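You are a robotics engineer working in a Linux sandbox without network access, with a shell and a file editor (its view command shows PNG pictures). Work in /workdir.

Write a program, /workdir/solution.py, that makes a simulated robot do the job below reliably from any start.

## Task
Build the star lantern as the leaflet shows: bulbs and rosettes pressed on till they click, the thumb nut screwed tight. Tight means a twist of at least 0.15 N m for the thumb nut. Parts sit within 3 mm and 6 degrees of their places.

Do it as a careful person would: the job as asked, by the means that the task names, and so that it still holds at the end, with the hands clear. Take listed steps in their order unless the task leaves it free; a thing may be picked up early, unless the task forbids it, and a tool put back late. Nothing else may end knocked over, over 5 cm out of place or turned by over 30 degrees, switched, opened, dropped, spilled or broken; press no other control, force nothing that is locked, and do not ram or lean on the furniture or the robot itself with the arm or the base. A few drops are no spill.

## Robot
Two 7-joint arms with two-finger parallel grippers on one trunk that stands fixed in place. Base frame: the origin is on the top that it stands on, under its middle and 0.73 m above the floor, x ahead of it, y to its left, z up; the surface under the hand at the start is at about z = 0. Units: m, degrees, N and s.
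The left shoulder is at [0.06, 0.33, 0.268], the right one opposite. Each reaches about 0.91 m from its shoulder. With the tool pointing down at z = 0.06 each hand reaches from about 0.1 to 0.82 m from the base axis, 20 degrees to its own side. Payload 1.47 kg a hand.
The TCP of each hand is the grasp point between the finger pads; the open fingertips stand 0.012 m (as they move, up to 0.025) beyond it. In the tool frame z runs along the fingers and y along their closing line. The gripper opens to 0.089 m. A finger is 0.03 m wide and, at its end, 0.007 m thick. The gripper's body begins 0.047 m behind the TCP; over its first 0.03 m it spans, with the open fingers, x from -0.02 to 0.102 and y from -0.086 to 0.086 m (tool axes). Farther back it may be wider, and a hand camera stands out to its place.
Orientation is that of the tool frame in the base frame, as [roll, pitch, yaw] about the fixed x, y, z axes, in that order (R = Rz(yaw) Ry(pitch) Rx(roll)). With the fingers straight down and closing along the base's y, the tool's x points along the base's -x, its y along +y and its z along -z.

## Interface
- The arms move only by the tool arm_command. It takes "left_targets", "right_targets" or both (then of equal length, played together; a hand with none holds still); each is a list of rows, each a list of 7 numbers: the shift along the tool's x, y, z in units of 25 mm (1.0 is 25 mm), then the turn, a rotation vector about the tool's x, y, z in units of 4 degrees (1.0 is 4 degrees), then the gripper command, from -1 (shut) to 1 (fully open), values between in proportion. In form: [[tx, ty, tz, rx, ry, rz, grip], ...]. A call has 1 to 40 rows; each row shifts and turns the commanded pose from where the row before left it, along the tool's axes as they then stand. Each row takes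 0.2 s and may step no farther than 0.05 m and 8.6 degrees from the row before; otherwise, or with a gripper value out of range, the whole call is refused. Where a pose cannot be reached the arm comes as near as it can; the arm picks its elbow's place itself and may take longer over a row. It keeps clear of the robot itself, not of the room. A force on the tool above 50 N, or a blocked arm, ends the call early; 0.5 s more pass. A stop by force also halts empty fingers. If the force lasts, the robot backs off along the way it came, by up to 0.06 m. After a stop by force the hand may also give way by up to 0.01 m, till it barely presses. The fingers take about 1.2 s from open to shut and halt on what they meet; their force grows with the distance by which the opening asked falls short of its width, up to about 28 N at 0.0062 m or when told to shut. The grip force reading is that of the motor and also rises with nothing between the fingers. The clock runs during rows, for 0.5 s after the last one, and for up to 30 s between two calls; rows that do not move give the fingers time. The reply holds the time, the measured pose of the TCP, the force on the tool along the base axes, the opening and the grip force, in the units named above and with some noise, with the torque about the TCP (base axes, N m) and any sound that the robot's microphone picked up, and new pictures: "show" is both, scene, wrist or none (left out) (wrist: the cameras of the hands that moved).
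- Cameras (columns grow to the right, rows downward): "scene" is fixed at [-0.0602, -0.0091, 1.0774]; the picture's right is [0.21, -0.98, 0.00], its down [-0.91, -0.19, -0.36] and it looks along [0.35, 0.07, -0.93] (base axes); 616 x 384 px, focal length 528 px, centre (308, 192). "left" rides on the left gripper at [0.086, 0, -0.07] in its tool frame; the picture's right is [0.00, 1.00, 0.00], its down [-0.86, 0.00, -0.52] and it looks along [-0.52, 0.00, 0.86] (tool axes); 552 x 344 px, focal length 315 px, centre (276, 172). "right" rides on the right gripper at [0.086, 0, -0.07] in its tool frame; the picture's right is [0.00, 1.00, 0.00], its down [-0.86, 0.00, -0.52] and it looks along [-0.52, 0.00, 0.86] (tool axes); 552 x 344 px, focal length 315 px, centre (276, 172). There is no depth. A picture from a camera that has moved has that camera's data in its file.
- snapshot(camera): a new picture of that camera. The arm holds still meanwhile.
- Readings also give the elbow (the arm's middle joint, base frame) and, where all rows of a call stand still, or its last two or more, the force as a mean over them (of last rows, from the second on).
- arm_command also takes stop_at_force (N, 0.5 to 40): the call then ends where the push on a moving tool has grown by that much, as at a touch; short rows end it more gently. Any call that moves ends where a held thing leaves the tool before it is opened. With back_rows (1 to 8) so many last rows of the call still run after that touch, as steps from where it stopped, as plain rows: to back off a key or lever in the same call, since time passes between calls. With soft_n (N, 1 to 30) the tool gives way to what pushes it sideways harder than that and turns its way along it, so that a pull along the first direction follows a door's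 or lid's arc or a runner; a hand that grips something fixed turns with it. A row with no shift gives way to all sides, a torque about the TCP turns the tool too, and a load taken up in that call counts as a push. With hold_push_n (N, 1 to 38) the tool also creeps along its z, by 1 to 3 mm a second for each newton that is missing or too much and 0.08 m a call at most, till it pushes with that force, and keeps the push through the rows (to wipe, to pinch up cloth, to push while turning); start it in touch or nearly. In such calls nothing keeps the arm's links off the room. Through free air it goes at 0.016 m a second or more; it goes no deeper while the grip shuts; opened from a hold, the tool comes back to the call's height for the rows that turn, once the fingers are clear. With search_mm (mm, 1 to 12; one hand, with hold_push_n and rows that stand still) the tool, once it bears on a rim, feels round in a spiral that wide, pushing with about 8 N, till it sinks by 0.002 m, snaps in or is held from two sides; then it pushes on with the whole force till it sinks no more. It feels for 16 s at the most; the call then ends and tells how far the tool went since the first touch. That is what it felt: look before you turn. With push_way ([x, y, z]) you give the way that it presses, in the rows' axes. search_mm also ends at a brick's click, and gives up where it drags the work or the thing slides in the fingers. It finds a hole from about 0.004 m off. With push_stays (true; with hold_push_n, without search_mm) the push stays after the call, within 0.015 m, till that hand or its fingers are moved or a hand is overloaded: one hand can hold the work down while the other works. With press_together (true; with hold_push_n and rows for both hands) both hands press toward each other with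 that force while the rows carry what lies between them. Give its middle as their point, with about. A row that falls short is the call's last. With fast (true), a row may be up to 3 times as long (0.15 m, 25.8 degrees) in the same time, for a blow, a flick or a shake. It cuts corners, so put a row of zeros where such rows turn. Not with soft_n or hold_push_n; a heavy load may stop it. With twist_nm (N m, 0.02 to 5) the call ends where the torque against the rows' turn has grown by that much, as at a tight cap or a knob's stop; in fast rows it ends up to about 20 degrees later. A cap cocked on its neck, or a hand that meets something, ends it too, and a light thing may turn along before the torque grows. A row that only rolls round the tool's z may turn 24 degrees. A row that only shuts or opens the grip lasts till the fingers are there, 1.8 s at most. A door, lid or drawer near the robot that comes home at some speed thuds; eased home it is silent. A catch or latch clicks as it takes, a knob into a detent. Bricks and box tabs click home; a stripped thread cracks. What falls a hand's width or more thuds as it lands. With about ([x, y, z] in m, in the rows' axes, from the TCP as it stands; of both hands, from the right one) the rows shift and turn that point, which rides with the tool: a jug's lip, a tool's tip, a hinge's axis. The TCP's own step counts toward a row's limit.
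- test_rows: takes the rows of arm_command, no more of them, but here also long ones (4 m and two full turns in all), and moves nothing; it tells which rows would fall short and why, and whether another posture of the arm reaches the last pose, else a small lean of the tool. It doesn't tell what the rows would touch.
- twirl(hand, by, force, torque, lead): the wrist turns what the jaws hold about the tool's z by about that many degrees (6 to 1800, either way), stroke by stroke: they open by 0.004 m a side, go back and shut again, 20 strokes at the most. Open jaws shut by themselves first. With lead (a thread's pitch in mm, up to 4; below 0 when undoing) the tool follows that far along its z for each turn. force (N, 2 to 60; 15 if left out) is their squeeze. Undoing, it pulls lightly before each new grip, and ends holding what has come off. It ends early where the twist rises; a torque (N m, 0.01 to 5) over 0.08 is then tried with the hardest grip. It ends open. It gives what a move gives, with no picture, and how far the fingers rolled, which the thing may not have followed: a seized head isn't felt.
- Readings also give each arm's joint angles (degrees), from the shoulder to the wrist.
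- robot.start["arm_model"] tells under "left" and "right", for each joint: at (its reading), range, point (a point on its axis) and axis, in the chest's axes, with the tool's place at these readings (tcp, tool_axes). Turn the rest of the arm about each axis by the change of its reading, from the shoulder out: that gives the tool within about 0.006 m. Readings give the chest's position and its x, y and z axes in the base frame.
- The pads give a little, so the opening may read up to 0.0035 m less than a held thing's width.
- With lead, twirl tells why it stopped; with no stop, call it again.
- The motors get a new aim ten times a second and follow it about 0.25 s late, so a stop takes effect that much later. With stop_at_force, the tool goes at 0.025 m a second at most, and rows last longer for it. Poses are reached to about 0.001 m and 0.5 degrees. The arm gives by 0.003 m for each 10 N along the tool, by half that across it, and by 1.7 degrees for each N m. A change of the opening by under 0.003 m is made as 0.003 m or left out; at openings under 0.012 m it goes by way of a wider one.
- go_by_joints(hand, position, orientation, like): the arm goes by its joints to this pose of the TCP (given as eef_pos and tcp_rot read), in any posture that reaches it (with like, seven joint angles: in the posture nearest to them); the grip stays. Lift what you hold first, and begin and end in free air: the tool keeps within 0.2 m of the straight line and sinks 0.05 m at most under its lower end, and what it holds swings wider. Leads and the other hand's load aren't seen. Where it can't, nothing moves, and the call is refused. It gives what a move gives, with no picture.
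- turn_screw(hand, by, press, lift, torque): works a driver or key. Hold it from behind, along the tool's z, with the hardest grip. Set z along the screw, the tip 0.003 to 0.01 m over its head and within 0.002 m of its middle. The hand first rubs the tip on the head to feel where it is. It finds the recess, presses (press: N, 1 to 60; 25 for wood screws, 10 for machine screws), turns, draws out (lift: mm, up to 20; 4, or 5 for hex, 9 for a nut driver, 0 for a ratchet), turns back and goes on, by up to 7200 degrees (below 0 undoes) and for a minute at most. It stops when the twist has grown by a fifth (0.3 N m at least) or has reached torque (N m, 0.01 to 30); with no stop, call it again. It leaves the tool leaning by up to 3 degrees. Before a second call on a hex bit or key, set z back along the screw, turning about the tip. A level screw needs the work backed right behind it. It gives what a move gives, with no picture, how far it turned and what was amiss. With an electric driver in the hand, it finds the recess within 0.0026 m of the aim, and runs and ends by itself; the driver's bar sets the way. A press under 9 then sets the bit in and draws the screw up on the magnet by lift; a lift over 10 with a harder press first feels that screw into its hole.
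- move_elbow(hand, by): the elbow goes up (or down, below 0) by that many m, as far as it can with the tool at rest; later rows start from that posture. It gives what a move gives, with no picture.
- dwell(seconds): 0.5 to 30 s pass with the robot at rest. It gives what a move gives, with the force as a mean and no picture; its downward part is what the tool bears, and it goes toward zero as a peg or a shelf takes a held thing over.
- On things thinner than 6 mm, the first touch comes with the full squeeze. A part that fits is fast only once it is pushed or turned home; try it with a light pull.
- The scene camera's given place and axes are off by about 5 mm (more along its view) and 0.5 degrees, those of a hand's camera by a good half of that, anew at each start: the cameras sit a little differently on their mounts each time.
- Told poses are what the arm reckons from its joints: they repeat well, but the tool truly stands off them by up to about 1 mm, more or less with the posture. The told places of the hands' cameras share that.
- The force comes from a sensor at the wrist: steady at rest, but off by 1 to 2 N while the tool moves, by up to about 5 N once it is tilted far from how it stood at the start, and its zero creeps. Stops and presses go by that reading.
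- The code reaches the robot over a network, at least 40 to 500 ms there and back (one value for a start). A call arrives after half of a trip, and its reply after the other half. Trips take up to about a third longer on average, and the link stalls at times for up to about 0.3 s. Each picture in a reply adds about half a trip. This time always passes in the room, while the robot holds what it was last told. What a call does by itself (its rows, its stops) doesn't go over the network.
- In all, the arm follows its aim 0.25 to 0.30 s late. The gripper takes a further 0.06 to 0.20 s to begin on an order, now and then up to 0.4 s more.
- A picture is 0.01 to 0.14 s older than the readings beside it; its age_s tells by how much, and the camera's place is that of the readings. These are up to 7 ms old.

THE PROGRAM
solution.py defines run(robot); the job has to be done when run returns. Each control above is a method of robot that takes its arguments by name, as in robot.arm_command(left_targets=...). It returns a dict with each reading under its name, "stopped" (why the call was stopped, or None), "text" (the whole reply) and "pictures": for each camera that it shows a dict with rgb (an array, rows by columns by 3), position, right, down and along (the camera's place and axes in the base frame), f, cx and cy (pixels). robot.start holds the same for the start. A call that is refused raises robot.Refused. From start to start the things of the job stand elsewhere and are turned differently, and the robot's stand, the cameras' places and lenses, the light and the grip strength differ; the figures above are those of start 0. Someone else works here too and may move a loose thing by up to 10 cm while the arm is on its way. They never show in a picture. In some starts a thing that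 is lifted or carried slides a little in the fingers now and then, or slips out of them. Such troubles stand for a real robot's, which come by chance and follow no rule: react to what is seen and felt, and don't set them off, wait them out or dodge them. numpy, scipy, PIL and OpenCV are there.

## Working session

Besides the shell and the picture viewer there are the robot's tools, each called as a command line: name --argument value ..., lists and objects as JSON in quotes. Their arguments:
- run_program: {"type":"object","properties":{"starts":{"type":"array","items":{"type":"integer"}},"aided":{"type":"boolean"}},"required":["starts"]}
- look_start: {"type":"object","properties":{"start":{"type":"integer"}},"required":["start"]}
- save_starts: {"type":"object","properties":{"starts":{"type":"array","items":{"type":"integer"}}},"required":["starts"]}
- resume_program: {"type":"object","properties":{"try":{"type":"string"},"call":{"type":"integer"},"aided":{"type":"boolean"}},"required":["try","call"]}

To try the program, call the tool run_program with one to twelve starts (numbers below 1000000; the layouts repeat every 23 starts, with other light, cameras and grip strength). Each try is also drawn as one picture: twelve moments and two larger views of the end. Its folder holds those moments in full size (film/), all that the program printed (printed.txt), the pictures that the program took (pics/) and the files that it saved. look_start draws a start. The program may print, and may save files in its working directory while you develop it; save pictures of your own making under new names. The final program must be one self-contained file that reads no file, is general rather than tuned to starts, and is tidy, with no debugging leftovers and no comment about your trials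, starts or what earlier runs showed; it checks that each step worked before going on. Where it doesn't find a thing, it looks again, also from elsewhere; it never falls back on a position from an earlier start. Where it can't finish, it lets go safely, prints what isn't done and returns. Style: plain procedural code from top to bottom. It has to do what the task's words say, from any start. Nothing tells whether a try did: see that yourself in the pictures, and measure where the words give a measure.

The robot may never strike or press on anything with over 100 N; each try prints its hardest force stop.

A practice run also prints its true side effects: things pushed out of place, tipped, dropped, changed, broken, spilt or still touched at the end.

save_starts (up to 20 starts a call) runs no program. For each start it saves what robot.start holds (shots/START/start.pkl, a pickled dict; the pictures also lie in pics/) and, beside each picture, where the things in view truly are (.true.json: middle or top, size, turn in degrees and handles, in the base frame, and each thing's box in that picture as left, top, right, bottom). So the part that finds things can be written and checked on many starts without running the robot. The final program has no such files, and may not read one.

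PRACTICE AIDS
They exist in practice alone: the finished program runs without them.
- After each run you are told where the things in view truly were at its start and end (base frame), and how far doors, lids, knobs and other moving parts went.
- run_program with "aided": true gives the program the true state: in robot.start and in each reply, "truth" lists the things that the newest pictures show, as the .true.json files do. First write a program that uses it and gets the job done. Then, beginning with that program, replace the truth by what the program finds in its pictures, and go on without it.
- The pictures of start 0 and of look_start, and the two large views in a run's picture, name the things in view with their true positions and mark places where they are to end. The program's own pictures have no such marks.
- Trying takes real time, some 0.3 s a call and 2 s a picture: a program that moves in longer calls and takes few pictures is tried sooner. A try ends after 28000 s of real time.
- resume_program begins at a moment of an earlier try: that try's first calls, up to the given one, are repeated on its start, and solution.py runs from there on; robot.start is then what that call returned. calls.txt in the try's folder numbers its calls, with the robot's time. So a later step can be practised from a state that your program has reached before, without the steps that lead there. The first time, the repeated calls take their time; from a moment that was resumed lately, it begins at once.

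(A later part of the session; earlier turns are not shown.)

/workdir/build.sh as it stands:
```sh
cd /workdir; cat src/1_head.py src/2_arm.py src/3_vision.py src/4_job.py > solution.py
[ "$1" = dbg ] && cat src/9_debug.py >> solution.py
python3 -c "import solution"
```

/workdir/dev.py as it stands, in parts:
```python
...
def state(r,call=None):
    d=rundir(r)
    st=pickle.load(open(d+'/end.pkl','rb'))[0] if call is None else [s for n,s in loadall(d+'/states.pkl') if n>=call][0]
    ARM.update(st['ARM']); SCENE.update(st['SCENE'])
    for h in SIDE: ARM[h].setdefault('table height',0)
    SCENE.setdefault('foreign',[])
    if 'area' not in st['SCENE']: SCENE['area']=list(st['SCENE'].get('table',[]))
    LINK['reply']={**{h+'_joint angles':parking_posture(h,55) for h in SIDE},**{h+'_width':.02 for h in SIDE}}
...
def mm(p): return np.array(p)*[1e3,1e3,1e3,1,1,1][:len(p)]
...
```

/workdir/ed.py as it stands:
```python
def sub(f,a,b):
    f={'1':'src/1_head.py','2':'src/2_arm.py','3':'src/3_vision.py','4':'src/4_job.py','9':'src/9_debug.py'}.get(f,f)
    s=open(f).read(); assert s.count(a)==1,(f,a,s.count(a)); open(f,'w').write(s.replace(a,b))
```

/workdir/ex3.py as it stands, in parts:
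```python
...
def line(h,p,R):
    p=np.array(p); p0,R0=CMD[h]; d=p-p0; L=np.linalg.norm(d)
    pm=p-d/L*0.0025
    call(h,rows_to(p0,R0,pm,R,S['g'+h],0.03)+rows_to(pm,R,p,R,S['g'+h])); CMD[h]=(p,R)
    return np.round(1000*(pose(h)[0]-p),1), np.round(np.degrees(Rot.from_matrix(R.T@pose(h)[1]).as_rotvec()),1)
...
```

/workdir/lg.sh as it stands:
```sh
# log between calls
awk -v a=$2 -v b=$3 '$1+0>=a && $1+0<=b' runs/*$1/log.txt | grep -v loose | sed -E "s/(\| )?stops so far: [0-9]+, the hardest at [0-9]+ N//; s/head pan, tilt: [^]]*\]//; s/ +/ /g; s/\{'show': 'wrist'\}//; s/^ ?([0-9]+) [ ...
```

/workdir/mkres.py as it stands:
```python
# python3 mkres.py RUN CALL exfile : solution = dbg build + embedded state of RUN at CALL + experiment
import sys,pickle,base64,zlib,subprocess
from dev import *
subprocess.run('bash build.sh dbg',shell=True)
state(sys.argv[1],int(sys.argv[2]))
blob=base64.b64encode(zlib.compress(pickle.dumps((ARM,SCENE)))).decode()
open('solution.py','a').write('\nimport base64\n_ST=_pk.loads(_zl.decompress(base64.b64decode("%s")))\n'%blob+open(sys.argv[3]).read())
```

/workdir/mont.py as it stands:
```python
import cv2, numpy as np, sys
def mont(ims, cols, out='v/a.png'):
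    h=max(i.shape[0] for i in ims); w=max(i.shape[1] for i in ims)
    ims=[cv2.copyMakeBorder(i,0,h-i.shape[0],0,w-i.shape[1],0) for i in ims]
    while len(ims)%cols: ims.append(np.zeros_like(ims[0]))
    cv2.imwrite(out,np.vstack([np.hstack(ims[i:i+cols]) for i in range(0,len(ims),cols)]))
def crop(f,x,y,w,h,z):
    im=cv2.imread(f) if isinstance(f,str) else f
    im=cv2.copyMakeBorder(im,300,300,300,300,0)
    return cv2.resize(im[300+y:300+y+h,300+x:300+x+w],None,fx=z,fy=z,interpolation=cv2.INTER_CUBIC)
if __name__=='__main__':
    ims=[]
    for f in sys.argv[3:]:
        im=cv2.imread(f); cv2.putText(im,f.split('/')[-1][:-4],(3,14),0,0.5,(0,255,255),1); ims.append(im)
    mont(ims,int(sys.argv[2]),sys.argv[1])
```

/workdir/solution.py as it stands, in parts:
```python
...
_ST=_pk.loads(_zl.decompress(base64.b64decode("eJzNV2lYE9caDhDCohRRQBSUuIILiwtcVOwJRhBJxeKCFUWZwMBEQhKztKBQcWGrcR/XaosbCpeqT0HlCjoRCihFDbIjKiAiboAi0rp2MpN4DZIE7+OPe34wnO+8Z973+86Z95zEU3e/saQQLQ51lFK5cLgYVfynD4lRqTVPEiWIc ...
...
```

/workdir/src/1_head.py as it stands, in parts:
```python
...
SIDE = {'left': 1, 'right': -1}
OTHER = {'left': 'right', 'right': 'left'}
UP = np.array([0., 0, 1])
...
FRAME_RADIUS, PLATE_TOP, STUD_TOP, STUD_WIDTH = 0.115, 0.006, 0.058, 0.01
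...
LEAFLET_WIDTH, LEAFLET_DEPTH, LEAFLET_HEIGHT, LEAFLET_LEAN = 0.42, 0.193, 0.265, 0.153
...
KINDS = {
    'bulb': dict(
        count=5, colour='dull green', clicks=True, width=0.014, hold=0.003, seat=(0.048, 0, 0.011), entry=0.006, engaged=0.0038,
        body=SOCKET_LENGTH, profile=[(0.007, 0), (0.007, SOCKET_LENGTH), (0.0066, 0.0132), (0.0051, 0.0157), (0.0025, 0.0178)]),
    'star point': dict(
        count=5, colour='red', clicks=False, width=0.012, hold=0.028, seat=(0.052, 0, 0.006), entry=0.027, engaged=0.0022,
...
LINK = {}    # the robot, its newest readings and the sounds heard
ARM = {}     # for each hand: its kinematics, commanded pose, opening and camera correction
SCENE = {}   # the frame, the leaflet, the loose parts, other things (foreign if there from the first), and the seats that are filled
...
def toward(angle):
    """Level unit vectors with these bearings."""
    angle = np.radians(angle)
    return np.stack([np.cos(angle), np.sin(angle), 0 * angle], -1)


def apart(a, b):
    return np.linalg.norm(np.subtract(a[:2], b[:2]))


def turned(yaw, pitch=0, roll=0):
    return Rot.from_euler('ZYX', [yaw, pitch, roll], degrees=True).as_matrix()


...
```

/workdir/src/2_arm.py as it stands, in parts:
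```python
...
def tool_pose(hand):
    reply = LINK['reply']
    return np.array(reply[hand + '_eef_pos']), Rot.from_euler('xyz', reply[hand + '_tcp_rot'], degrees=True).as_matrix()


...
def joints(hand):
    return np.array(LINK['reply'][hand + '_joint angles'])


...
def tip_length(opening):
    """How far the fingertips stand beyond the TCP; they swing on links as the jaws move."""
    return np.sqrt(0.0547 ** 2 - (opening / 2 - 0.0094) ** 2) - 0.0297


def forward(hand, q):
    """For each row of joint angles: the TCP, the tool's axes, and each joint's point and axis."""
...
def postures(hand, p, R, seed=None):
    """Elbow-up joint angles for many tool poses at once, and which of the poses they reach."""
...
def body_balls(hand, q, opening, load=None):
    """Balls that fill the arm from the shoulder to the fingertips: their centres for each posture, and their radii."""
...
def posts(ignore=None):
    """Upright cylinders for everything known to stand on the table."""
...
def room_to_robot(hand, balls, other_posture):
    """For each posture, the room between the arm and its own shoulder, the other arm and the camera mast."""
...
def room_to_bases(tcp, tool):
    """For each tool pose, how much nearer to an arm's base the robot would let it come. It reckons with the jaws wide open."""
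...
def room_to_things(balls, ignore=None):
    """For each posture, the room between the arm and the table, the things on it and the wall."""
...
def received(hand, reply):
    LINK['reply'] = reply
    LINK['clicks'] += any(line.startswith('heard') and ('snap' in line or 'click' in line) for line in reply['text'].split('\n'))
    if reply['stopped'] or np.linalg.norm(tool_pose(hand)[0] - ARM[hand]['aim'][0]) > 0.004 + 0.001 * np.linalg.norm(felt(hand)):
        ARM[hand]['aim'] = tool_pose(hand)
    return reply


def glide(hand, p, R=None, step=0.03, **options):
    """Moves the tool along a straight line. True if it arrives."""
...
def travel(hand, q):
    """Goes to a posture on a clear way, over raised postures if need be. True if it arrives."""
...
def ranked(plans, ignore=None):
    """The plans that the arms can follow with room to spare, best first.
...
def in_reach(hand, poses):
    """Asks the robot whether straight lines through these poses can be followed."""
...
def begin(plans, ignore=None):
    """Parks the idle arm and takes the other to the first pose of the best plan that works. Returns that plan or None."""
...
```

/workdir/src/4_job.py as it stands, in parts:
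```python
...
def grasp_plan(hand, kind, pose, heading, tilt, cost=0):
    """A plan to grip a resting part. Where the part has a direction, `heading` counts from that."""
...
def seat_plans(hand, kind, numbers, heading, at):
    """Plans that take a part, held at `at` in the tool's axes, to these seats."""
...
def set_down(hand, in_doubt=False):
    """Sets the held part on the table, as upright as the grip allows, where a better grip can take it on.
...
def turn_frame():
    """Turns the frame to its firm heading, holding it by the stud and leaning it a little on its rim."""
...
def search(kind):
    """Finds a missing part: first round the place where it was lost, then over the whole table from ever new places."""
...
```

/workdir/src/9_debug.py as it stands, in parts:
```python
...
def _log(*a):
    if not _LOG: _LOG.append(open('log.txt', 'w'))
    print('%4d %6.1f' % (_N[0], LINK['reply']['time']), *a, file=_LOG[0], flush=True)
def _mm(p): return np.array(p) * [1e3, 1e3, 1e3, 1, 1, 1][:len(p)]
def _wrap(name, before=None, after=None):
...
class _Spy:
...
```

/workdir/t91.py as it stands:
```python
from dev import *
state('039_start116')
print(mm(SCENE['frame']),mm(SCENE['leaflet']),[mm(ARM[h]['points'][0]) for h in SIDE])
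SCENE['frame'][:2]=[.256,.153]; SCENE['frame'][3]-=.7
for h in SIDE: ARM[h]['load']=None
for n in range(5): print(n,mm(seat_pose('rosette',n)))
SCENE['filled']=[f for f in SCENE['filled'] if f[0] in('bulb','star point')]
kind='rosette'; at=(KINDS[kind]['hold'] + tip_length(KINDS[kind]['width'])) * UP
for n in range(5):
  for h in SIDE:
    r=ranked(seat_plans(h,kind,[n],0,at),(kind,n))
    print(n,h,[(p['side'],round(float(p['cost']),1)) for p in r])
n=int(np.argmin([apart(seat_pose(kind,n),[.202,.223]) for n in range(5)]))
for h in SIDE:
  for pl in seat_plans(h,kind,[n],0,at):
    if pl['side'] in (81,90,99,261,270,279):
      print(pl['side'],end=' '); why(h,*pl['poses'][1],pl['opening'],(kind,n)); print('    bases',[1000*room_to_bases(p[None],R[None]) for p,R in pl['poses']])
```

```bash
cd /workdir && sed -i 's/(81,90,99,261,270,279)/(0,180)/' t91.py && python3 t91.py | tail -8; cat > t92.py <<'E'
from dev import *
state('039_start116')
for h in SIDE: ARM[h]['load']=None
SCENE['loose']=[]; SCENE['others']=[]
allf=list(SCENE['filled'])
import multiprocessing as mp
def worst(xy):
    SCENE['frame'][:2]=xy; out=[]
    for kind in KINDS:
        order=list(KINDS)
        SCENE['filled']=[f for f in allf if order.index(f[0])<=order.index(kind)]
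        at=(KINDS[kind]['hold'] + tip_length(KINDS[kind]['width'])) * UP
        w=0
        for n in range(KINDS[kind]['count']):
            r=ranked([p for h in SIDE for hd in ((0,180) if kind=='star point' else (0,)) for p in seat_plans(h,kind,[n],hd,at) if kind!='rosette' or p['side']%180 in (0,9,171)],(kind,n))
            w=max(w,r[0]['cost'] if r else 99)
        out.append(w)
    return out
X=np.arange(.17,.5,.03); Y=np.arange(.21,-.22,-.03)
with mp.Pool() as P: W=np.array(P.map(worst,[(x,y) for x in X for y in Y])).reshape(len(X),len(Y),5)
print('   ',np.round(Y*100).astype(int))
for k,kind in enumerate(KINDS):
    print(kind)
    for x,row in zip(X,W[...,k]): print('%.2f'%x,' '.join('%4.1f'%v if v<99 else '  --' for v in row))
E
nproc; time OMP_NUM_THREADS=1 python3 t92.py; grep -h "truly, at the start" -r runs/*/printed.txt 2>/dev/null | head -2; ls shots | head -30 | tr '\n' ' '
```

```text
0 left [False] [ 35. -51.   6. 176.   7.  42. 161.] robot [47, 47, 47] table,posts,leaf,wall,side,ring [145.  53. 231. 350. 133.] [47]
    bases [array([11.9]), array([0.6])]
180 left [False] [ 37. -51.   0. 176.   0.  42. -16.] robot [47, 47, 47] table,posts,leaf,wall,side,ring [146.  54. 226. 328. 134.] [38]
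    bases [array([85.4]), array([76.5])]
0 right [ True] [ 76.  34.  -0. 104.  -0.  42. -52.] robot [-13, -8, 11] table,posts,leaf,wall,side,ring [ 46.   3. 231. 398.  34.] [30]
    bases [array([11.9]), array([0.6])]
180 right [ True] [ 76.  34.  -0. 104.  -0.  42. 128.] robot [-13, -8, 11] table,posts,leaf,wall,side,ring [ 46.   3. 231. 379.  34.] [35]
    bases [array([85.4]), array([76.5])]
2
    [ 21  18  15  12   9   6   3   0  -3  -6  -9 -12 -15 -18 -21]
bulb
0.17   --   --   --  1.3  0.2  0.2  0.2  0.2  0.2  0.2  0.2   --   --   --   --
0.20   --   --  2.4  0.2  0.2  0.2  0.2  0.2  0.2  0.2  0.2  0.6   --   --   --
0.23   --  2.5  0.3  0.2  0.2  0.2  0.2  0.2  0.2  0.2  0.2  0.2  0.5   --   --
0.26  4.0  0.7  0.2  0.2  0.2  0.2  0.2  0.2  0.2  0.2  0.2  0.2  0.2  1.1   --
0.29  0.9  0.2  0.2  0.2  0.2  0.2  0.2  0.2  0.2  0.2  0.2  0.2  0.2  0.2  1.6
0.32  0.2  0.2  0.2  0.2  0.2  0.2  0.2  0.2  0.2  0.2  0.2  0.2  0.2  0.2  0.5
0.35  0.2  0.2  0.2  0.2  0.2  0.2  0.2  0.2  0.2  0.2  0.2  0.2  0.2  0.2  0.2
0.38  0.2  0.2  0.2  0.2  0.2  0.2  0.2  0.2  0.2  0.2  0.2  0.2  0.2  0.2  0.2
0.41  0.2  0.2  0.2  0.2  0.2  0.2  0.2  0.2  0.2  0.2  0.2  0.2  0.2  0.2  0.2
0.44  1.0  2.5  2.5  2.5  2.5  2.5  2.5  2.5  2.5  2.5  2.5  2.5  2.5  2.5  2.4
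0.47   --   --   --   --   --   --   --   --   --   --   --   --   --   --   --
star point
0.17   --   --   --  3.4  1.9  1.2  1.2  1.2  1.2  1.2  1.2   --   --   --   --
0.20   --   --   --  1.4  1.4  1.2  1.2  1.2  1.2  1.2  1.2  1.8   --   --   --
0.23   --   --  1.5  1.2  1.1  1.1  1.1  1.1  1.1  1.1  1.1  1.1  1.5   --   --
0.26   --  1.8  1.1  1.1  1.1  1.1  1.1  1.1  1.1  1.1  1.1  1.1  1.1  2.4   --
0.29  2.1  1.1  1.1  1.1  1.1  1.1  1.1  1.1  1.1  1.1  1.1  1.1  1.1  1.4  2.5
0.32  1.2  1.1  1.1  1.1  1.1  1.1  1.1  1.1  1.1  1.1  1.1  1.1  1.1  1.1  1.4
0.35  1.1  1.1  1.1  1.1  1.1  1.1  1.1  1.1  1.1  1.1  1.1  1.1  1.1  1.1  1.1
0.38  1.1  1.1  1.1  1.1  1.1  1.1  1.1  1.1  1.1  1.1  1.1  1.1  1.1  1.1  1.1
0.41  1.1  1.2  1.2  1.2  1.2  1.1  1.1  1.1  1.1  1.1  1.1  1.1  1.1  1.1  1.1
0.44  1.2  1.4  1.4  1.4  1.4  1.4  1.4  1.4  1.4  1.3  1.3  1.3  1.3  1.3  1.3
0.47   --   --   --   --   --   --   --   --   --   --   --   --   --   --   --
rosette
0.17   --   --   --   --   --  2.0  2.4  3.0  3.1  2.4  4.2   --   --   --   --
0.20   --   --   --   --   --  1.7  1.7  1.7  2.2  1.9  2.0   --   --   --   --
0.23   --   --   --   --  1.9  1.7  1.7  1.7  1.7  1.7  1.7  2.5   --   --   --
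0.26   --   --   --  2.0  1.7  1.7  1.7  1.7  1.7  1.7  1.7  1.7  3.1   --   --
0.29   --   --  2.3  1.7  1.7  1.7  1.7  1.7  1.7  1.7  1.7  1.7  1.7  3.1   --
0.32   --  3.0  1.7  1.7  1.6  1.6  1.6  1.6  1.6  1.6  1.7  1.7  1.7  1.7   --
0.35  2.0  2.0  1.6  1.6  1.6  1.6  1.6  1.6  1.6  1.6  1.6  1.6  1.7  1.7  2.5
0.38  1.6  1.6  1.6  1.6  1.6  1.6  1.7  1.7  1.7  1.7  1.7  1.7  1.7  1.7  1.6
0.41   --   --   --   --   --   --   --   --   --   --   --   --   --   --   --
0.44   --   --   --   --   --   --   --   --   --   --   --   --   --   --   --
0.47   --   --   --   --   --   --   --   --   --   --   --   --   --   --   --
centre disc
0.17   --  4.5  2.7  2.6  2.6  2.6  2.6  2.5  2.6  2.6  2.6  2.6  2.7  4.5   --
0.20  3.8  2.6  2.6  2.6  2.5  2.5  2.5  2.5  2.5  2.5  2.5  2.6  2.6  2.7  3.8
0.23  3.1  2.5  2.5  2.5  2.5  2.5  2.5  2.5  2.5  2.5  2.5  2.5  2.5  2.5  3.1
0.26  2.5  2.5  2.5  2.5  2.5  2.5  2.5  2.5  2.5  2.5  2.5  2.5  2.5  2.5  2.5
0.29  2.5  2.5  2.5  2.5  2.5  2.5  2.5  2.5  2.5  2.5  2.5  2.5  2.5  2.5  2.5
0.32  2.5  2.5  2.5  2.5  2.5  2.5  2.5  2.5  2.5  2.5  2.5  2.5  2.5  2.5  2.5
0.35  2.5  2.5  2.5  2.5  2.5  2.5  2.5  2.5  2.5  2.5  2.5  2.5  2.5  2.5  2.5
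0.38  2.5  2.5  2.5  2.5  2.5  2.5  2.5  2.5  2.5  2.5  2.5  2.5  2.5  2.5  2.5
0.41  2.5  2.5  2.5  2.5  2.5  2.5  2.5  2.5  2.5  2.5  2.5  2.5  2.5  2.5  2.5
0.44  2.5  2.5  2.5  2.5  2.5  2.5  2.5  2.5  2.5  2.5  2.5  2.5  2.5  2.5  2.5
0.47  2.5  2.5  2.5  2.5  2.5  2.5  2.5  2.5  2.5  2.5  2.5  2.5  2.5  2.5  2.5
thumb nut
0.17   --  3.7  1.4  1.2  1.2  1.2  1.2  1.2  1.2  1.2  1.2  1.2  1.4  3.7   --
0.20  2.3  1.4  1.2  1.2  1.2  1.2  1.2  1.2  1.2  1.2  1.2  1.2  1.2  1.4  2.3
0.23  1.5  1.2  1.2  1.2  1.2  1.2  1.2  1.2  1.2  1.2  1.2  1.2  1.2  1.2  1.5
0.26  1.2  1.2  1.2  1.2  1.2  1.2  1.2  1.2  1.2  1.2  1.2  1.2  1.2  1.2  1.2
0.29  1.2  1.2  1.2  1.2  1.2  1.2  1.2  1.2  1.2  1.2  1.2  1.2  1.2  1.2  1.2
0.32  1.2  1.2  1.2  1.1  1.1  1.2  1.2  1.2  1.2  1.2  1.1  1.1  1.2  1.2  1.2
0.35  1.2  1.2  1.1  1.1  1.1  1.1  1.2  1.2  1.2  1.1  1.1  1.1  1.1  1.2  1.2
0.38  1.1  1.1  1.1  1.1  1.1  1.1  1.2  1.2  1.2  1.1  1.1  1.1  1.1  1.1  1.1
0.41  1.1  1.1  1.1  1.1  1.1  1.1  1.1  1.2  1.1  1.1  1.1  1.1  1.1  1.1  1.1
0.44  1.1  1.1  1.1  1.1  1.1  1.1  1.1  1.1  1.1  1.1  1.1  1.1  1.1  1.1  1.1
0.47  1.1  1.1  1.1  1.1  1.1  1.1  1.1  1.1  1.1  1.1  1.1  1.1  1.1  1.1  1.1
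0 1 10 11 12 13 14 15 16 17 18 19 2 20 21 22 23 24 25 26 27 28 29 3 30 31 32 33 34 35 
real	2m30.361s
user	4m43.795s
sys	0m9.211s
```

```bash
cd /workdir && grep -c REFUSED runs/*/log.txt | grep -v ':0' | tr '\n' ' '; echo; for r in $(grep -l REFUSED runs/0[23]*/log.txt | tail -8); do echo $r; grep -B3 -A1 REFUSED $r | grep -E 'REFUSED|\. (go_by|arm_c)' | head -7 | sed -E 's/ +/ /g' | cut -c1-150; done
```

```text
runs/008_start0/log.txt:1 runs/009_start0/log.txt:16 runs/017_start3/log.txt:2 runs/017_start9/log.txt:1 runs/018_start5/log.txt:1 runs/020_start5/log.txt:1 runs/022_start1/log.txt:2 runs/022_start8/log.txt:1 runs/023_start1/log.txt:3 runs/023_start16/log.txt:1 runs/023_start20/log.txt:1 runs/024_start0/log.txt:1 runs/024_start16/log.txt:4 runs/024_start17/log.txt:13 runs/024_start19/log.txt:2 runs/024_start22/log.txt:5 runs/024_start9/log.txt:3 runs/027_start41/log.txt:1 runs/027_start42/log.txt:1 runs/027_start43/log.txt:2 runs/027_start47/log.txt:1 runs/027_start51/log.txt:1 runs/030_start52/log.txt:4 runs/030_start56/log.txt:1 runs/030_start63/log.txt:1 runs/031_start66/log.txt:2 runs/031_start69/log.txt:2 runs/031_start74/log.txt:1 runs/031_start75/log.txt:6 runs/032_start74/log.txt:1 runs/032_start79/log.txt:6 runs/032_start82/log.txt:1 runs/035_start0/log.txt:3 runs/035_start10/log.txt:1 runs/035_start2/log.txt:5 runs/035_start6/log.txt:1 runs/036_start0/log.txt:4 runs/036_start10/log.txt:6 runs/036_start13/log.txt:3 runs/036_start17/log.txt:14 runs/036_start19/log.txt:1 runs/036_start5/log.txt:1 runs/036_start8/log.txt:2 runs/037_start2/log.txt:1 runs/037_start20/log.txt:1 runs/037_start4/log.txt:1 runs/039_start116/log.txt:1 runs/040_start110/log.txt:1 runs/041_start110/log.txt:8 
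runs/036_start17/log.txt
 295 455.9 REFUSED go_by_joints left [ 51. 35. 2. 101. 47. 97. -145.] it found no way there; nothing moved
 296 455.9 . go_by l [ 290.3 -155.4 139.4] F [0.0, -0.2, -0.2] w 13.6 [ 76 10 -1 135 -110 42 143] 
 744 1164.0 REFUSED go_by_joints left [ 79. 24. -6. 115. -105. 38. 136.] it found no way there; nothing moved
 744 1164.0 REFUSED go_by_joints left [ 46. 32. 5. 105. 80. 56. -129.] it found no way there; nothing moved
 744 1164.0 REFUSED go_by_joints left [ 49. 43. 6. 87. 77. 53. -120.] it found no way there; nothing moved
 744 1164.0 REFUSED go_by_joints left [ 51. 29. 9. 108. 116. 27. -138.] it found no way there; nothing moved
 744 1164.0 REFUSED go_by_joints left [ 52. 44. 2. 82. 45. 98. -138.] it found no way there; nothing moved
runs/036_start19/log.txt
 468 681.6 REFUSED go_by_joints left [ 92. 25. -3. 118. -76. 71. 140.] it found no way there; nothing moved
 469 681.6 . go_by l [ 393.4 -114.2 140.5] F [-0.8, -0.7, 0.2] w 12.1 [ 73 21 -1 123 -90 62 141] 
runs/036_start5/log.txt
 780 1177.2 . arm_c l [ 282.6 -301.8 168. ] F [-1.1, -0.5, 0.2] w 13.9 {'show': 'wrist'} 
 780 1178.4 REFUSED go_by_joints right [-55. -38. 0. 120. 0. 98. 0.] it found no way there; nothing moved
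 781 1178.4 . go_by l [324.5 330.6 409.1] F [-1.1, -0.7, 0.1] w 13.9 [ 0 -38 0 120 0 98 0] 
runs/036_start8/log.txt
1357 2080.8 . arm_c l [ 118.7 -120.5 281.8] F [-1.4, -0.5, 0.3] w 14.4 {'show': 'wrist'} 
1357 2081.7 REFUSED go_by_joints left [ 81. 8. -0. 96. -4. 81. 142.] it found no way there; nothing moved
1358 2081.7 . go_by l [212.1 547.3 409.7] F [-1.4, -0.7, -0.1] w 14.4 [-55 -38 0 120 0 98 0] 
1384 2126.9 REFUSED go_by_joints right [-55. -38. 0. 120. 0. 98. 0.] it found no way there; nothing moved
1385 2126.9 . go_by l [324.8 330.2 409.1] F [-1.1, -0.8, 0.0] w 52.3 [ 0 -38 0 120 0 98 0] 
runs/037_start2/log.txt
 188 285.5 . go_by l [211.8 547.9 409. ] F [1.1, 0.2, 0.3] w 0.0 [-55 -38 0 120 0 98 0] 
 189 289.2 . go_by r [ 99. -206.5 261.8] F [0.5, 0.2, 0.0] w 14.0 [ 67 -52 4 150 2 104 151] 
 189 291.5 REFUSED go_by_joints right [ 90. 24. -3. 119. -78. 70. 140.] it found no way there; nothing moved
 190 291.5 . go_by l [309.2 420.3 408.8] F [0.6, 0.4, 0.6] w 0.0 [-20 -38 0 120 0 98 1] 
runs/037_start20/log.txt
 86 136.3 REFUSED go_by_joints left [ 90. 25. -3. 117. -77. 70. 140.] it found no way there; nothing moved
 87 136.3 . go_by r [ 309.5 -420.7 408.5] F [0.5, 0.3, 0.1] w 13.4 [-19 -38 0 120 0 98 0] 
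runs/037_start4/log.txt
 349 500.2 . go_by l [-33.9 140.8 141. ] F [0.6, 0.2, -0.7] w 18.0 [119 -35 11 162 -8 68 141] 
 350 502.7 . go_by l [ 10.7 210.1 261.7] F [0.4, 0.1, -0.9] w 18.0 [107 -52 4 150 2 104 140] 
 350 504.3 REFUSED go_by_joints left [ 81. -52. 0. 150. 0. 104. -157.] it found no way there; nothing moved
 351 504.3 . go_by l [314. 197.8 140.3] F [0.3, 0.1, -0.5] w 18.0 [ 26 -28 -1 158 4 53 52] 
runs/039_start116/log.txt
 45 57.5 REFUSED go_by_joints right [-55. -38. 0. 120. 0. 98. 0.] it found no way there; nothing moved
 46 57.5 . go_by l [325.2 329.4 408.8] F [0.1, 0.0, -0.1] w 14.1 [ 0 -38 0 120 0 98 0] head pan, tilt: [-2.1, 62.6]
```

```bash
cd /workdir && cat > e14.py <<'E'
from ed import sub
sub('2','''def swing(hand, q):
    """Goes to a posture by the joints, in free air, and backs off if it is stopped. True if it arrives."""
    (p,), (R,), _, _ = forward(hand, q)
    before = joints(hand)
    orientation = Rot.from_matrix(R).as_euler('xyz', degrees=True)
    try:
        reply = LINK['robot'].go_by_joints(hand=hand, position=p.tolist(), orientation=orientation.tolist(), like=q.tolist())
    except LINK['robot'].Refused:
        return False
    ARM[hand]['aim'] = p, R
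    if received(hand, reply)['stopped']:
        back = before - joints(hand)
        (p,), (R,), _, _ = forward(hand, joints(hand) + back * 6 / max(np.abs(back).max(), 6))
        glide(hand, p, R, step=0.01)
    return not reply['stopped'] and np.linalg.norm(tool_pose(hand)[0] - p) < 0.01
''','''def edge_toward(hand, q):
    """Goes a few degrees towards this posture, along a straight line. True if it gets that far."""
    way = q - joints(hand)
    (p,), (R,), _, _ = forward(hand, joints(hand) + way / max(np.abs(way / [6, 6, 6, 6, 6, 6, 30]).max(), 1))
    return glide(hand, p, R, step=0.01)


def swing(hand, q):
    """Goes to a posture by the joints, in free air, and backs off if it is stopped. True if it arrives."""
    (p,), (R,), _, _ = forward(hand, q)
    orientation = Rot.from_matrix(R).as_euler('xyz', degrees=True)
    for _ in range(4):
        before = joints(hand)
        try:
            reply = LINK['robot'].go_by_joints(hand=hand, position=p.tolist(), orientation=orientation.tolist(), like=q.tolist())
        except LINK['robot'].Refused:  # from close beside an arm's base the robot finds no way by itself
            if room_to_bases(*forward(hand, before)[:2])[0] < 0.06 and edge_toward(hand, q):
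                continue
            break
        ARM[hand]['aim'] = p, R
        if received(hand, reply)['stopped']:
            edge_toward(hand, before)
        return not reply['stopped'] and np.linalg.norm(tool_pose(hand)[0] - p) < 0.01
    return False
''')
sub('1',"LEAFLET_WIDTH, LEAFLET_DEPTH","HANDY_DISTANCE = 0.32  # from the frame's middle to the arms' bases; any nearer, and some seats are out of reach\nLEAFLET_WIDTH, LEAFLET_DEPTH")
sub('4','''def turn_frame():
    """Turns the frame to its firm heading, holding it by the stud and leaning it a little on its rim."""
    for _ in range(3):
        frame, table = SCENE['frame'], SCENE['leaflet'][3]
''','''def handy_shift():
    """The shortest free slide that takes the frame far enough from the arms' bases, or as far as may be."""
    middle, standing = SCENE['frame'][:3], posts()
    shifts = np.arange(0, 0.12, 0.01)[:, None, None] * toward(np.arange(0, 360, 10))
    places, outside = middle + shifts, standing[np.linalg.norm(standing[:, :2] - middle[:2], axis=1) > FRAME_RADIUS]
    room = (np.linalg.norm(places[..., None, :2] - outside[:, :2], axis=3) - outside[:, 2]).min(2)
    room = np.minimum(room, (SCENE['leaflet'][:3] - places) @ toward(SCENE['leaflet'][3]))
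    free = np.logical_and.accumulate(room >= np.minimum(room[0], FRAME_RADIUS + 0.025))
    lack = np.max([HANDY_DISTANCE - np.linalg.norm(places[..., :2] - arm['points'][0, :2], axis=2) for arm in ARM.values()], 0)
    cost = 10 * np.maximum(lack + 0.01 * (lack[0] > 0), 0) + np.linalg.norm(shifts, axis=2)
    return shifts[free][cost[free].argmin()]


def arrange_frame():
    """Turns the frame to its firm heading and slides it within reach, holding it by the stud and leaning it a little on its rim."""
    for _ in range(3):
        frame, table, shift = SCENE['frame'], SCENE['leaflet'][3], handy_shift()
''')
sub('4',"plan = abs(turn) > 2.5 and begin([","plan = (abs(turn) > 2.5 or shift.any()) and begin([")
sub('4','''                for p, R in plan['poses'][2:]:
                    glide(hand, p, R)
                SCENE['frame'][3] += turn
''','''                lifted, (p, R) = plan['poses'][2:]
                glide(hand, *lifted)
                glide(hand, p + shift, R, step=0.008)
                SCENE['frame'][:4] += [*shift, turn]
''')
sub('4',"        turn_frame()","        arrange_frame()")
sub('9',"_wrap('turn_frame', after","_wrap('handy_shift', after=lambda r: r.any() and _log('  SHIFT', _mm(r)))\n_wrap('arrange_frame', after")
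E
python3 e14.py && cat > t93.py <<'E'
from dev import *
state('039_start116',0)
print(mm(SCENE['frame']),[(p['kind'][:3],mm(p['pose'])[:2].round()) for p in SCENE['loose']])
for xy in ([.256,.153],[.298,.126],[.28,.054],[.2,.1],[.19,.05],[.23,-.03],[.35,0]):
    SCENE['frame'][:2]=xy; t=time.time(); s=handy_shift(); print(xy,mm(s),'%.3f'%apart(SCENE['frame'][:3]+s,[.06,.33]),'%.3f s'%(time.time()-t))
E
python3 t93.py
cat > ex17.py <<'E'
def run(robot):
    robot=_Spy(robot); LINK.update(robot=robot, reply=robot.start, clicks=0)
    ARM.update(_ST[0]); SCENE.update(_ST[1])
    for h in SIDE:
        ARM[h].update(aim=tool_pose(h), load=None, opening=0 if h=='right' else LINK['reply'][h+'_width'])
    SCENE['loose']=[x for x in SCENE['loose'] if apart(x['pose'],[.06,.175])>.04]
    pose=np.array([.067,.175,.007,180,90,0]); plan=grasp_plan('right','bulb',pose,0,0); p,R=plan['poses'][-1]
    ARM['right']['load']=dict(plan,kind='bulb',width=.012,at=(pose[:3]-p)@R,axes=R.T@turned(*pose[3:]))
    set_down('right'); print(_mm(SCENE['loose'][-1]['pose']))
E
python3 mkres.py 039_start110 247 ex17.py
```

```text
[302.2 128.7   0.3 235.4   0.    0. ] [('ros', array([305., 299.])), ('ros', array([447., 173.])), ('ros', array([485., 348.])), ('bul', array([344., 350.])), ('bul', array([487., 412.])), ('bul', array([415., 292.])), ('ros', array([590., 287.])), ('sta', array([ 295., -181.])), ('sta', array([ 260., -286.])), ('sta', array([ 393., -181.])), ('thu', array([ 498., -251.])), ('bul', array([244., 303.])), ('bul', array([188., 393.])), ('sta', array([ 379., -418.])), ('sta', array([ 569., -326.])), ('ros', array([ 90., 230.])), ('cen', array([ 229., -410.]))]
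[0.256, 0.153] [ 35.  -60.6   0. ] 0.331 0.003 s
[0.298, 0.126] [  3.5 -19.7   0. ] 0.329 0.003 s
[0.28, 0.054] [0. 0. 0.] 0.353 0.003 s
[0.2, 0.1] [ 30. -52.   0.] 0.329 0.003 s
[0.19, 0.05] [ 23.  -19.3   0. ] 0.336 0.003 s
[0.23, -0.03] [0. 0. 0.] 0.398 0.003 s
[0.35, 0] [0. 0. 0.] 0.439 0.003 s
```

resume_program --try "038_start110" --call 205

```text
start 110: the program crashed; ended at 419 s after 45 calls; force stops 0; side effects: star bulb0 is still touched; picture: runs/042_start110/film.png
truly, at the start (base frame, m): lantern frame middle [0.369, -0.054, 0.029], turned -94.0 degrees; star point middle [0.491, -0.403, 0.019], turned -158.0 degrees; star point middle [0.249, -0.288, 0.019], turned 91.0 degrees; star point middle [0.149, -0.219, 0.019], turned 52.0 degrees; star point middle [0.369, -0.269, 0.019], turned -23.0 degrees; star point middle [0.351, -0.442, 0.019], turned -176.0 degrees; centre disc middle [0.194, -0.385, 0.006], turned 20.0 degrees; rosette middle [0.274, 0.314, 0.009], turned -171.0 degrees; plug-in bulb middle [0.316, 0.118, 0.007], turned -40.0 degrees; rosette middle [0.253, 0.172, 0.009], turned -56.0 degrees; plug-in bulb middle [0.364, 0.13, 0.007], turned -61.0 degrees; rosette middle [0.441, 0.107, 0.009], turned 20.0 degrees; plug-in bulb middle [0.357, 0.34, 0.007], turned -11.0 degrees; rosette middle [0.148, -0.032, 0.009], turned 173.0 degrees; plug-in bulb middle [0.277, 0.245, 0.007], turned 125.0 degrees; rosette middle [0.397, 0.209, 0.009], turned -93.0 degrees
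truly, at the end (base frame, m): lantern frame middle [0.369, -0.051, 0.029], turned -76.0 degrees; star point middle [0.491, -0.403, 0.019], turned -158.0 degrees; star point middle [0.149, -0.219, 0.019], turned 52.0 degrees; star point middle [0.351, -0.442, 0.019], turned -176.0 degrees; plug-in bulb middle [0.058, 0.176, 0.12], turned -124.0 degrees; rosette middle [0.274, 0.314, 0.009], turned -171.0 degrees; plug-in bulb middle [0.316, -0.036, 0.02], turned 50.0 degrees; rosette middle [0.253, 0.172, 0.009], turned -56.0 degrees; plug-in bulb middle [0.33, -0.091, 0.02], turned 72.0 degrees; rosette middle [0.441, 0.107, 0.009], turned 20.0 degrees; plug-in bulb middle [0.357, 0.34, 0.007], turned -11.0 degrees; rosette middle [0.148, -0.032, 0.009], turned 173.0 degrees; plug-in bulb middle [0.304, 0.188, 0.007], turned 38.0 degrees; rosette middle [0.397, 0.209, 0.009], turned -93.0 degrees; thumb nut middle [0.455, -0.269, 0.012], turned 82.0 degrees; slotted hub middle [0.29, 0.399, 0.011], turned -94.0 degrees
Traceback (most recent call last):
  File "solution.py", line 1816, in run
    set_down('right'); print(_mm(SCENE['loose'][-1]['pose']))
    ~~~~~~~~^^^^^^^^^
  File "solution.py", line 1737, in g
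    r = f(*a, **k)
  File "solution.py", line 1365, in set_down
    raise RuntimeError('there is no room to set down a %s' % kind)
RuntimeError: there is no room to set down a bulb
```

```bash
cd /workdir && head -60 runs/042_start110/log.txt | sed -E 's/ +/ /g' | cut -c1-170; wc -l runs/042_start110/log.txt
```

```text
 0 357.5 SET_DOWN right
 0 357.5 ranked 160 -> 151 [('r', 0.27, 0, None)]
 0 357.5 ranked 384 -> 236 [('r', 0.22, 150, 0)]
 0 357.5 ranked 384 -> 127 [('r', 2.89, None, None)]
 0 357.5 REFUSED go_by_joints left [-90. -29. -1. 116. -0. 93. 1.] it found no way there; nothing moved
 0 357.5 REFUSED go_by_joints left [-90. -29. -1. 116. -0. 93. 1.] it found no way there; nothing moved
 0 357.5 REFUSED go_by_joints left [-90. -29. -1. 116. -0. 93. 1.] it found no way there; nothing moved
 0 357.5 REFUSED go_by_joints left [-90. -29. -1. 116. -0. 93. 1.] it found no way there; nothing moved
 0 357.5 REFUSED go_by_joints left [-90. -29. -1. 116. -0. 93. 1.] it found no way there; nothing moved
 0 357.5 REFUSED go_by_joints left [-90. -29. -1. 116. -0. 93. 1.] it found no way there; nothing moved
 0 357.5 REFUSED go_by_joints left [-90. -29. -1. 116. -0. 93. 1.] it found no way there; nothing moved
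 0 357.5 REFUSED go_by_joints left [-90. -29. -1. 116. -0. 93. 1.] it found no way there; nothing moved
 0 357.5 REFUSED go_by_joints left [-90. -29. -1. 116. -0. 93. 1.] it found no way there; nothing moved
 0 357.5 REFUSED go_by_joints left [-90. -29. -1. 116. -0. 93. 1.] it found no way there; nothing moved
 0 357.5 REFUSED go_by_joints left [-90. -29. -1. 116. -0. 93. 1.] it found no way there; nothing moved
 0 357.5 REFUSED go_by_joints left [-90. -29. -1. 116. -0. 93. 1.] it found no way there; nothing moved
 0 357.5 REFUSED go_by_joints left [-90. -29. -1. 116. -0. 93. 1.] it found no way there; nothing moved
 0 357.5 REFUSED go_by_joints left [-90. -29. -1. 116. -0. 93. 1.] it found no way there; nothing moved
 0 357.5 REFUSED go_by_joints left [-90. -29. -1. 116. -0. 93. 1.] it found no way there; nothing moved
 0 357.5 ranked 384 -> 236 [('r', 0.22, 150, 0)]
 0 357.5 ranked 384 -> 127 [('r', 2.89, None, None)]
 0 357.5 REFUSED go_by_joints left [-90. -29. -1. 116. -0. 93. 1.] it found no way there; nothing moved
 0 357.5 REFUSED go_by_joints left [-90. -29. -1. 116. -0. 93. 1.] it found no way there; nothing moved
 0 357.5 REFUSED go_by_joints left [-90. -29. -1. 116. -0. 93. 1.] it found no way there; nothing moved
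 0 357.5 REFUSED go_by_joints left [-90. -29. -1. 116. -0. 93. 1.] it found no way there; nothing moved
 0 357.5 REFUSED go_by_joints left [-90. -29. -1. 116. -0. 93. 1.] it found no way there; nothing moved
 0 357.5 REFUSED go_by_joints left [-90. -29. -1. 116. -0. 93. 1.] it found no way there; nothing moved
 0 357.5 REFUSED go_by_joints left [-90. -29. -1. 116. -0. 93. 1.] it found no way there; nothing moved
 0 357.5 REFUSED go_by_joints left [-90. -29. -1. 116. -0. 93. 1.] it found no way there; nothing moved
 0 357.5 REFUSED go_by_joints left [-90. -29. -1. 116. -0. 93. 1.] it found no way there; nothing moved
 0 357.5 REFUSED go_by_joints left [-90. -29. -1. 116. -0. 93. 1.] it found no way there; nothing moved
 0 357.5 REFUSED go_by_joints left [-90. -29. -1. 116. -0. 93. 1.] it found no way there; nothing moved
 0 357.5 REFUSED go_by_joints left [-90. -29. -1. 116. -0. 93. 1.] it found no way there; nothing moved
 0 357.5 REFUSED go_by_joints left [-90. -29. -1. 116. -0. 93. 1.] it found no way there; nothing moved
 0 357.5 REFUSED go_by_joints left [-90. -29. -1. 116. -0. 93. 1.] it found no way there; nothing moved
 0 357.5 REFUSED go_by_joints left [-90. -29. -1. 116. -0. 93. 1.] it found no way there; nothing moved
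 0 357.5 ranked 384 -> 236 [('r', 0.22, 150, 0)]
 0 357.5 ranked 384 -> 127 [('r', 2.89, None, None)]
 0 357.5 REFUSED go_by_joints left [-90. -29. -1. 116. -0. 93. 1.] it found no way there; nothing moved
 0 357.5 REFUSED go_by_joints left [-90. -29. -1. 116. -0. 93. 1.] it found no way there; nothing moved
 0 357.5 REFUSED go_by_joints left [-90. -29. -1. 116. -0. 93. 1.] it found no way there; nothing moved
 0 357.5 REFUSED go_by_joints left [-90. -29. -1. 116. -0. 93. 1.] it found no way there; nothing moved
 0 357.5 REFUSED go_by_joints left [-90. -29. -1. 116. -0. 93. 1.] it found no way there; nothing moved
 0 357.5 REFUSED go_by_joints left [-90. -29. -1. 116. -0. 93. 1.] it found no way there; nothing moved
 0 357.5 REFUSED go_by_joints left [-90. -29. -1. 116. -0. 93. 1.] it found no way there; nothing moved
 0 357.5 REFUSED go_by_joints left [-90. -29. -1. 116. -0. 93. 1.] it found no way there; nothing moved
 0 357.5 REFUSED go_by_joints left [-90. -29. -1. 116. -0. 93. 1.] it found no way there; nothing moved
 0 357.5 REFUSED go_by_joints left [-90. -29. -1. 116. -0. 93. 1.] it found no way there; nothing moved
 0 357.5 REFUSED go_by_joints left [-90. -29. -1. 116. -0. 93. 1.] it found no way there; nothing moved
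 0 357.5 REFUSED go_by_joints left [-90. -29. -1. 116. -0. 93. 1.] it found no way there; nothing moved
 0 357.5 REFUSED go_by_joints left [-90. -29. -1. 116. -0. 93. 1.] it found no way there; nothing moved
 0 357.5 REFUSED go_by_joints left [-90. -29. -1. 116. -0. 93. 1.] it found no way there; nothing moved
 0 357.5 REFUSED go_by_joints left [-90. -29. -1. 116. -0. 93. 1.] it found no way there; nothing moved
53 runs/042_start110/log.txt
```

```bash
cd /workdir && cat > t94.py <<'E'
import glob,re,numpy as np
rows=[]
for f in sorted(glob.glob('runs/0[23]*/log.txt')):
    pos={}; load=None
    for l in open(f):
        m=re.search(r'\. (go_by|arm_c) (.) \[([^]]*)\]',l)
        if 'picked' in l: load=l.split('picked')[1].split()[0][0] if 'None' not in l else None
        if 'end set_down' in l or 'end put_on' in l or 'MOUNTED' in l: load=None
        ref='REFUSED' in l
        if (m and m[1]=='go_by') or ref:
            for h,p in pos.items():
                for b,name in (([60,330],'l'),([60,-330],'r')):
                    d=np.hypot(*(p[:2]-b))
                    if d<200 and p[2]<200: rows.append((round(d),h!=name,load==h,ref,f[5:-8],l.split()[0],tuple(p.round().astype(int).tolist())))
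        if m: pos[m[2]]=np.array(m[3].split(),float)
rows=sorted(set(rows))
for other in (True,False):
  for ld in (True,False):
    print('other base' if other else 'own base','laden' if ld else 'empty')
    print('  ok ',[r[0] for r in rows if r[1:4]==(other,ld,False)][:60])
    print('  ref',[(r[0],)+r[4:] for r in rows if r[1:4]==(other,ld,True)])
E
python3 t94.py
```

```text
other base laden
  ok  [132, 132, 132, 132, 132, 132, 132, 132, 139, 142, 142, 142, 142, 142, 142, 142, 143, 143, 143, 143, 143, 143, 143, 143, 143, 146, 146, 146, 146, 147, 153, 153, 153, 153, 153, 154, 154, 154, 155, 155, 155, 155, 156, 156, 157, 157, 158, 158, 159, 159, 161, 162, 164, 165, 165, 165, 166, 166, 166, 167]
  ref [(132, '023_start1', '602', (97, 203, 140)), (132, '027_start47', '609', (96, 203, 139)), (154, '024_start17', '946', (68, 176, 140)), (158, '031_start75', '287', (197, 251, 139)), (165, '030_start63', '641', (73, 166, 140)), (182, '024_start9', '1627', (197, -210, 181)), (188, '024_start9', '1617', (220, -231, 166)), (188, '030_start56', '684', (121, 152, 140)), (188, '032_start79', '621', (120, 152, 140)), (189, '036_start10', '850', (120, 151, 140))]
other base empty
  ok  [124, 124, 124, 125, 125, 128, 135, 135, 141, 141, 141, 141, 141, 142, 142, 142, 142, 142, 142, 142, 142, 142, 142, 142, 142, 142, 143, 143, 143, 143, 143, 143, 143, 143, 144, 144, 145, 147, 147, 147, 147, 147, 147, 147, 147, 147, 147, 147, 147, 147, 147, 147, 147, 147, 147, 148, 148, 148, 148, 148]
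  ref []
own base laden
  ok  [165, 172, 172, 172, 172, 172, 172, 172, 172, 172, 172, 172, 172, 173, 174, 174, 174, 174, 176, 177, 179, 179, 179, 181, 181, 181, 181, 181, 182, 182, 182, 183, 183, 183, 184, 185, 186, 187, 187, 188, 188, 188, 189, 190, 190, 190, 191, 191, 191, 191, 191, 192, 192, 192, 193, 194, 194, 194, 195, 195]
  ref []
own base empty
  ok  [126, 126, 127, 127, 127, 127, 132, 132, 133, 133, 134, 134, 134, 135, 137, 137, 137, 137, 137, 138, 138, 138, 138, 138, 138, 138, 138, 138, 138, 138, 139, 139, 139, 139, 139, 139, 139, 139, 139, 140, 140, 140, 140, 140, 140, 140, 141, 141, 141, 142, 142, 142, 142, 143, 143, 143, 143, 143, 144, 144]
  ref []
```

```bash
cd /workdir && for x in "023_start1 602" "027_start47 609" "024_start17 946" "031_start75 287" "030_start63 641" "030_start56 684"; do set -- $x; echo $x; bash lg.sh $1 $2 $(($2+3)) 130 | grep -v ranked | head -9; done
```

```text
023_start1 602
602 . go_by l [ 50.8 621.4 405.1] F [0.2, 0.0, 0.1] w 42.8 [-92 -34 0 118 0 96 0] 
602 REFUSED go_by_joints left [-55. -38. 0. 120. 0. 98. 0.] it found no way there; nothing moved
603 . go_by r [ 324.6 -330.6 409.1] F [0.0, 0.2, -0.7] w 36.3 [ 0 -38 0 120 0 98 0] 
604 . go_by l [211.8 546.7 409.1] F [0.4, 0.1, 0.2] w 42.8 [-55 -38 0 120 0 98 0] 
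605 . go_by r [ 374.7 -159.1 139.4] F [-0.2, 0.2, -0.2] w 36.3 [ 19 -18 1 154 30 41 88] 
027_start47 609
609 . go_by l [212.8 547.2 408.2] F [0.9, -0.1, 1.0] w 42.8 [-55 -38 0 120 0 98 0] 
609 REFUSED go_by_joints right [ 69. 9. 4. 129. 15. 24. 148.] it found no way there; nothing moved
610 . go_by r [ 359.5 -159.1 140.1] F [0.9, 0.2, 0.5] w 36.4 [ 18 -14 1 147 25 53 63] 
612 r [ 359.5 -159.3 43.4] F [0.9, 0.2, 0.9] w 36.4 
024_start17 946
946 r [ 67.7 175.8 140.1] F [-1.4, -0.5, -1.5] w 36.4 
946 picked right [12.1 0. 28.9]
946 SET_DOWN right
946 REFUSED go_by_joints right [ 63. -20. 0. 112. 0. 88. 146.] it found no way there; nothing moved
946 REFUSED go_by_joints right [ 60. -20. 0. 112. 0. 88. 111.] it found no way there; nothing moved
946 REFUSED go_by_joints right [ 59. -20. 0. 112. 0. 88. 84.] it found no way there; nothing moved
947 . go_by r [ 344.3 -339.1 139.8] F [-1.5, -0.5, -1.7] w 36.4 [-12 -18 0 150 16 63 38] 
949 r [ 344.5 -338.3 42.8] F [-1.3, -0.7, -1.6] w 36.4 
031_start75 287
287 . go_by l [ 49.6 620.5 404.2] F [-0.2, 0.0, -0.2] w 0.0 [-92 -34 0 118 0 96 0] 
287 REFUSED go_by_joints left [-55. -38. 0. 120. 0. 98. 0.] it found no way there; nothing moved
288 . go_by r [ 325.2 -330.1 408.2] F [0.3, 0.6, -0.1] w 14.0 [ 0 -38 0 120 0 98 0] 
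289 . go_by l [211.5 546. 409.1] F [0.2, -0.8, -0.1] w 0.0 [-55 -38 0 120 0 98 0] 
290 . go_by r [345.1 220.3 140. ] F [0.4, 1.4, 0.5] w 14.0 [ 65 56 1 45 -9 97 -23] 
030_start63 641
641 r [ 73. 165.8 139.9] F [0.1, 0.8, -0.6] w 36.3 
641 picked right [11.8 -0. 29.1]
641 SET_DOWN right
641 REFUSED go_by_joints right [ 67. 0. 4. 111. 9. 61. 136.] it found no way there; nothing moved
642 . go_by r [211.2 8.3 380.4] F [0.1, -0.3, -0.4] w 36.3 [ 65 -20 0 112 0 88 119] 
643 . go_by r [344.8 306.5 139.2] F [0.0, 0.5, -0.9] w 36.3 [ 59 43 3 74 19 54 111] 
030_start56 684
684 r [120.6 152.3 140. ] F [-0.2, 0.4, 0.0] w 36.7 
684 picked right [-11.7 -0. 28.6]
684 SET_DOWN right
684 REFUSED go_by_joints right [ 71. -20. 0. 112. 0. 88. -93.] it found no way there; nothing moved
685 . go_by r [181.2 20. 380.6] F [-0.2, -0.1, 0.0] w 36.7 [ 69 -20 1 112 0 88 -94] 
686 . go_by r [329. 290.3 139.9] F [-0.6, -0.1, 0.3] w 36.7 [ 59 47 3 65 19 69 -97] 
```

```bash
cd /workdir && cp old38/src/2_arm.py src/2_arm.py && cat > e15.py <<'E'
from ed import sub
sub('2','''def begin(plans, ignore=None):''','''def step_clear(hand):
    """Takes a hand that is close beside an arm's base, where the arms can block each other, to a roomier place near by."""
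    p, R = ARM[hand]['aim']
    places = np.vstack([p, p + 0.04 * toward(np.arange(0, 360, 30))])
    axes = np.tile(R, (len(places), 1, 1))
    q, reached = postures(hand, places, axes, np.tile(joints(hand), (len(places), 1)))
    balls, to_bases = body_balls(hand, q, LINK['reply'][hand + '_width'], ARM[hand]['load']), room_to_bases(places, axes)
    room = reached * np.min([to_bases, room_to_things(balls), room_to_robot(hand, balls, joints(OTHER[hand]))], 0)
    if to_bases[0] < 0.06 and room.max() > max(room[0], 0):
        glide(hand, places[room.argmax()], step=0.01)


def begin(plans, ignore=None):''')
sub('2','''        if parked and travel(hand, plan['q']) and in_reach(hand, plan['poses']):
            return plan
''','''        if not (parked and travel(hand, plan['q'])):
            for either in SIDE:
                step_clear(either)
        elif in_reach(hand, plan['poses']):
            return plan
''')
E
python3 e15.py && python3 mkres.py 039_start110 247 ex17.py
```

```text
(no output)
```

resume_program --try "038_start110" --call 205

```text
start 110: the program crashed; ended at 418 s after 45 calls; force stops 0; side effects: star bulb0 is still touched; picture: runs/043_start110/film.png
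truly, at the start (base frame, m): lantern frame middle [0.369, -0.054, 0.029], turned -94.0 degrees; star point middle [0.491, -0.403, 0.019], turned -158.0 degrees; star point middle [0.249, -0.288, 0.019], turned 91.0 degrees; star point middle [0.149, -0.219, 0.019], turned 52.0 degrees; star point middle [0.369, -0.269, 0.019], turned -23.0 degrees; star point middle [0.351, -0.442, 0.019], turned -176.0 degrees; centre disc middle [0.194, -0.385, 0.006], turned 20.0 degrees; rosette middle [0.274, 0.314, 0.009], turned -171.0 degrees; plug-in bulb middle [0.316, 0.118, 0.007], turned -40.0 degrees; rosette middle [0.253, 0.172, 0.009], turned -56.0 degrees; plug-in bulb middle [0.364, 0.13, 0.007], turned -61.0 degrees; rosette middle [0.441, 0.107, 0.009], turned 20.0 degrees; plug-in bulb middle [0.357, 0.34, 0.007], turned -11.0 degrees; rosette middle [0.148, -0.032, 0.009], turned 173.0 degrees; plug-in bulb middle [0.277, 0.245, 0.007], turned 125.0 degrees; rosette middle [0.397, 0.209, 0.009], turned -93.0 degrees
truly, at the end (base frame, m): lantern frame middle [0.369, -0.051, 0.029], turned -76.0 degrees; star point middle [0.491, -0.403, 0.019], turned -158.0 degrees; star point middle [0.149, -0.219, 0.019], turned 52.0 degrees; star point middle [0.351, -0.442, 0.019], turned -176.0 degrees; plug-in bulb middle [0.058, 0.176, 0.121], turned -88.0 degrees; rosette middle [0.274, 0.314, 0.009], turned -171.0 degrees; plug-in bulb middle [0.316, -0.036, 0.02], turned 50.0 degrees; rosette middle [0.253, 0.172, 0.009], turned -56.0 degrees; plug-in bulb middle [0.33, -0.091, 0.02], turned 72.0 degrees; rosette middle [0.441, 0.107, 0.009], turned 20.0 degrees; plug-in bulb middle [0.357, 0.34, 0.007], turned -11.0 degrees; rosette middle [0.148, -0.032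, 0.009], turned 173.0 degrees; plug-in bulb middle [0.304, 0.188, 0.007], turned 38.0 degrees; rosette middle [0.397, 0.209, 0.009], turned -93.0 degrees; thumb nut middle [0.455, -0.269, 0.012], turned 82.0 degrees; slotted hub middle [0.29, 0.399, 0.011], turned -94.0 degrees
Traceback (most recent call last):
  File "solution.py", line 1822, in run
    set_down('right'); print(_mm(SCENE['loose'][-1]['pose']))
    ~~~~~~~~^^^^^^^^^
  File "solution.py", line 1743, in g
    r = f(*a, **k)
  File "solution.py", line 1371, in set_down
    raise RuntimeError('there is no room to set down a %s' % kind)
RuntimeError: there is no room to set down a bulb
```

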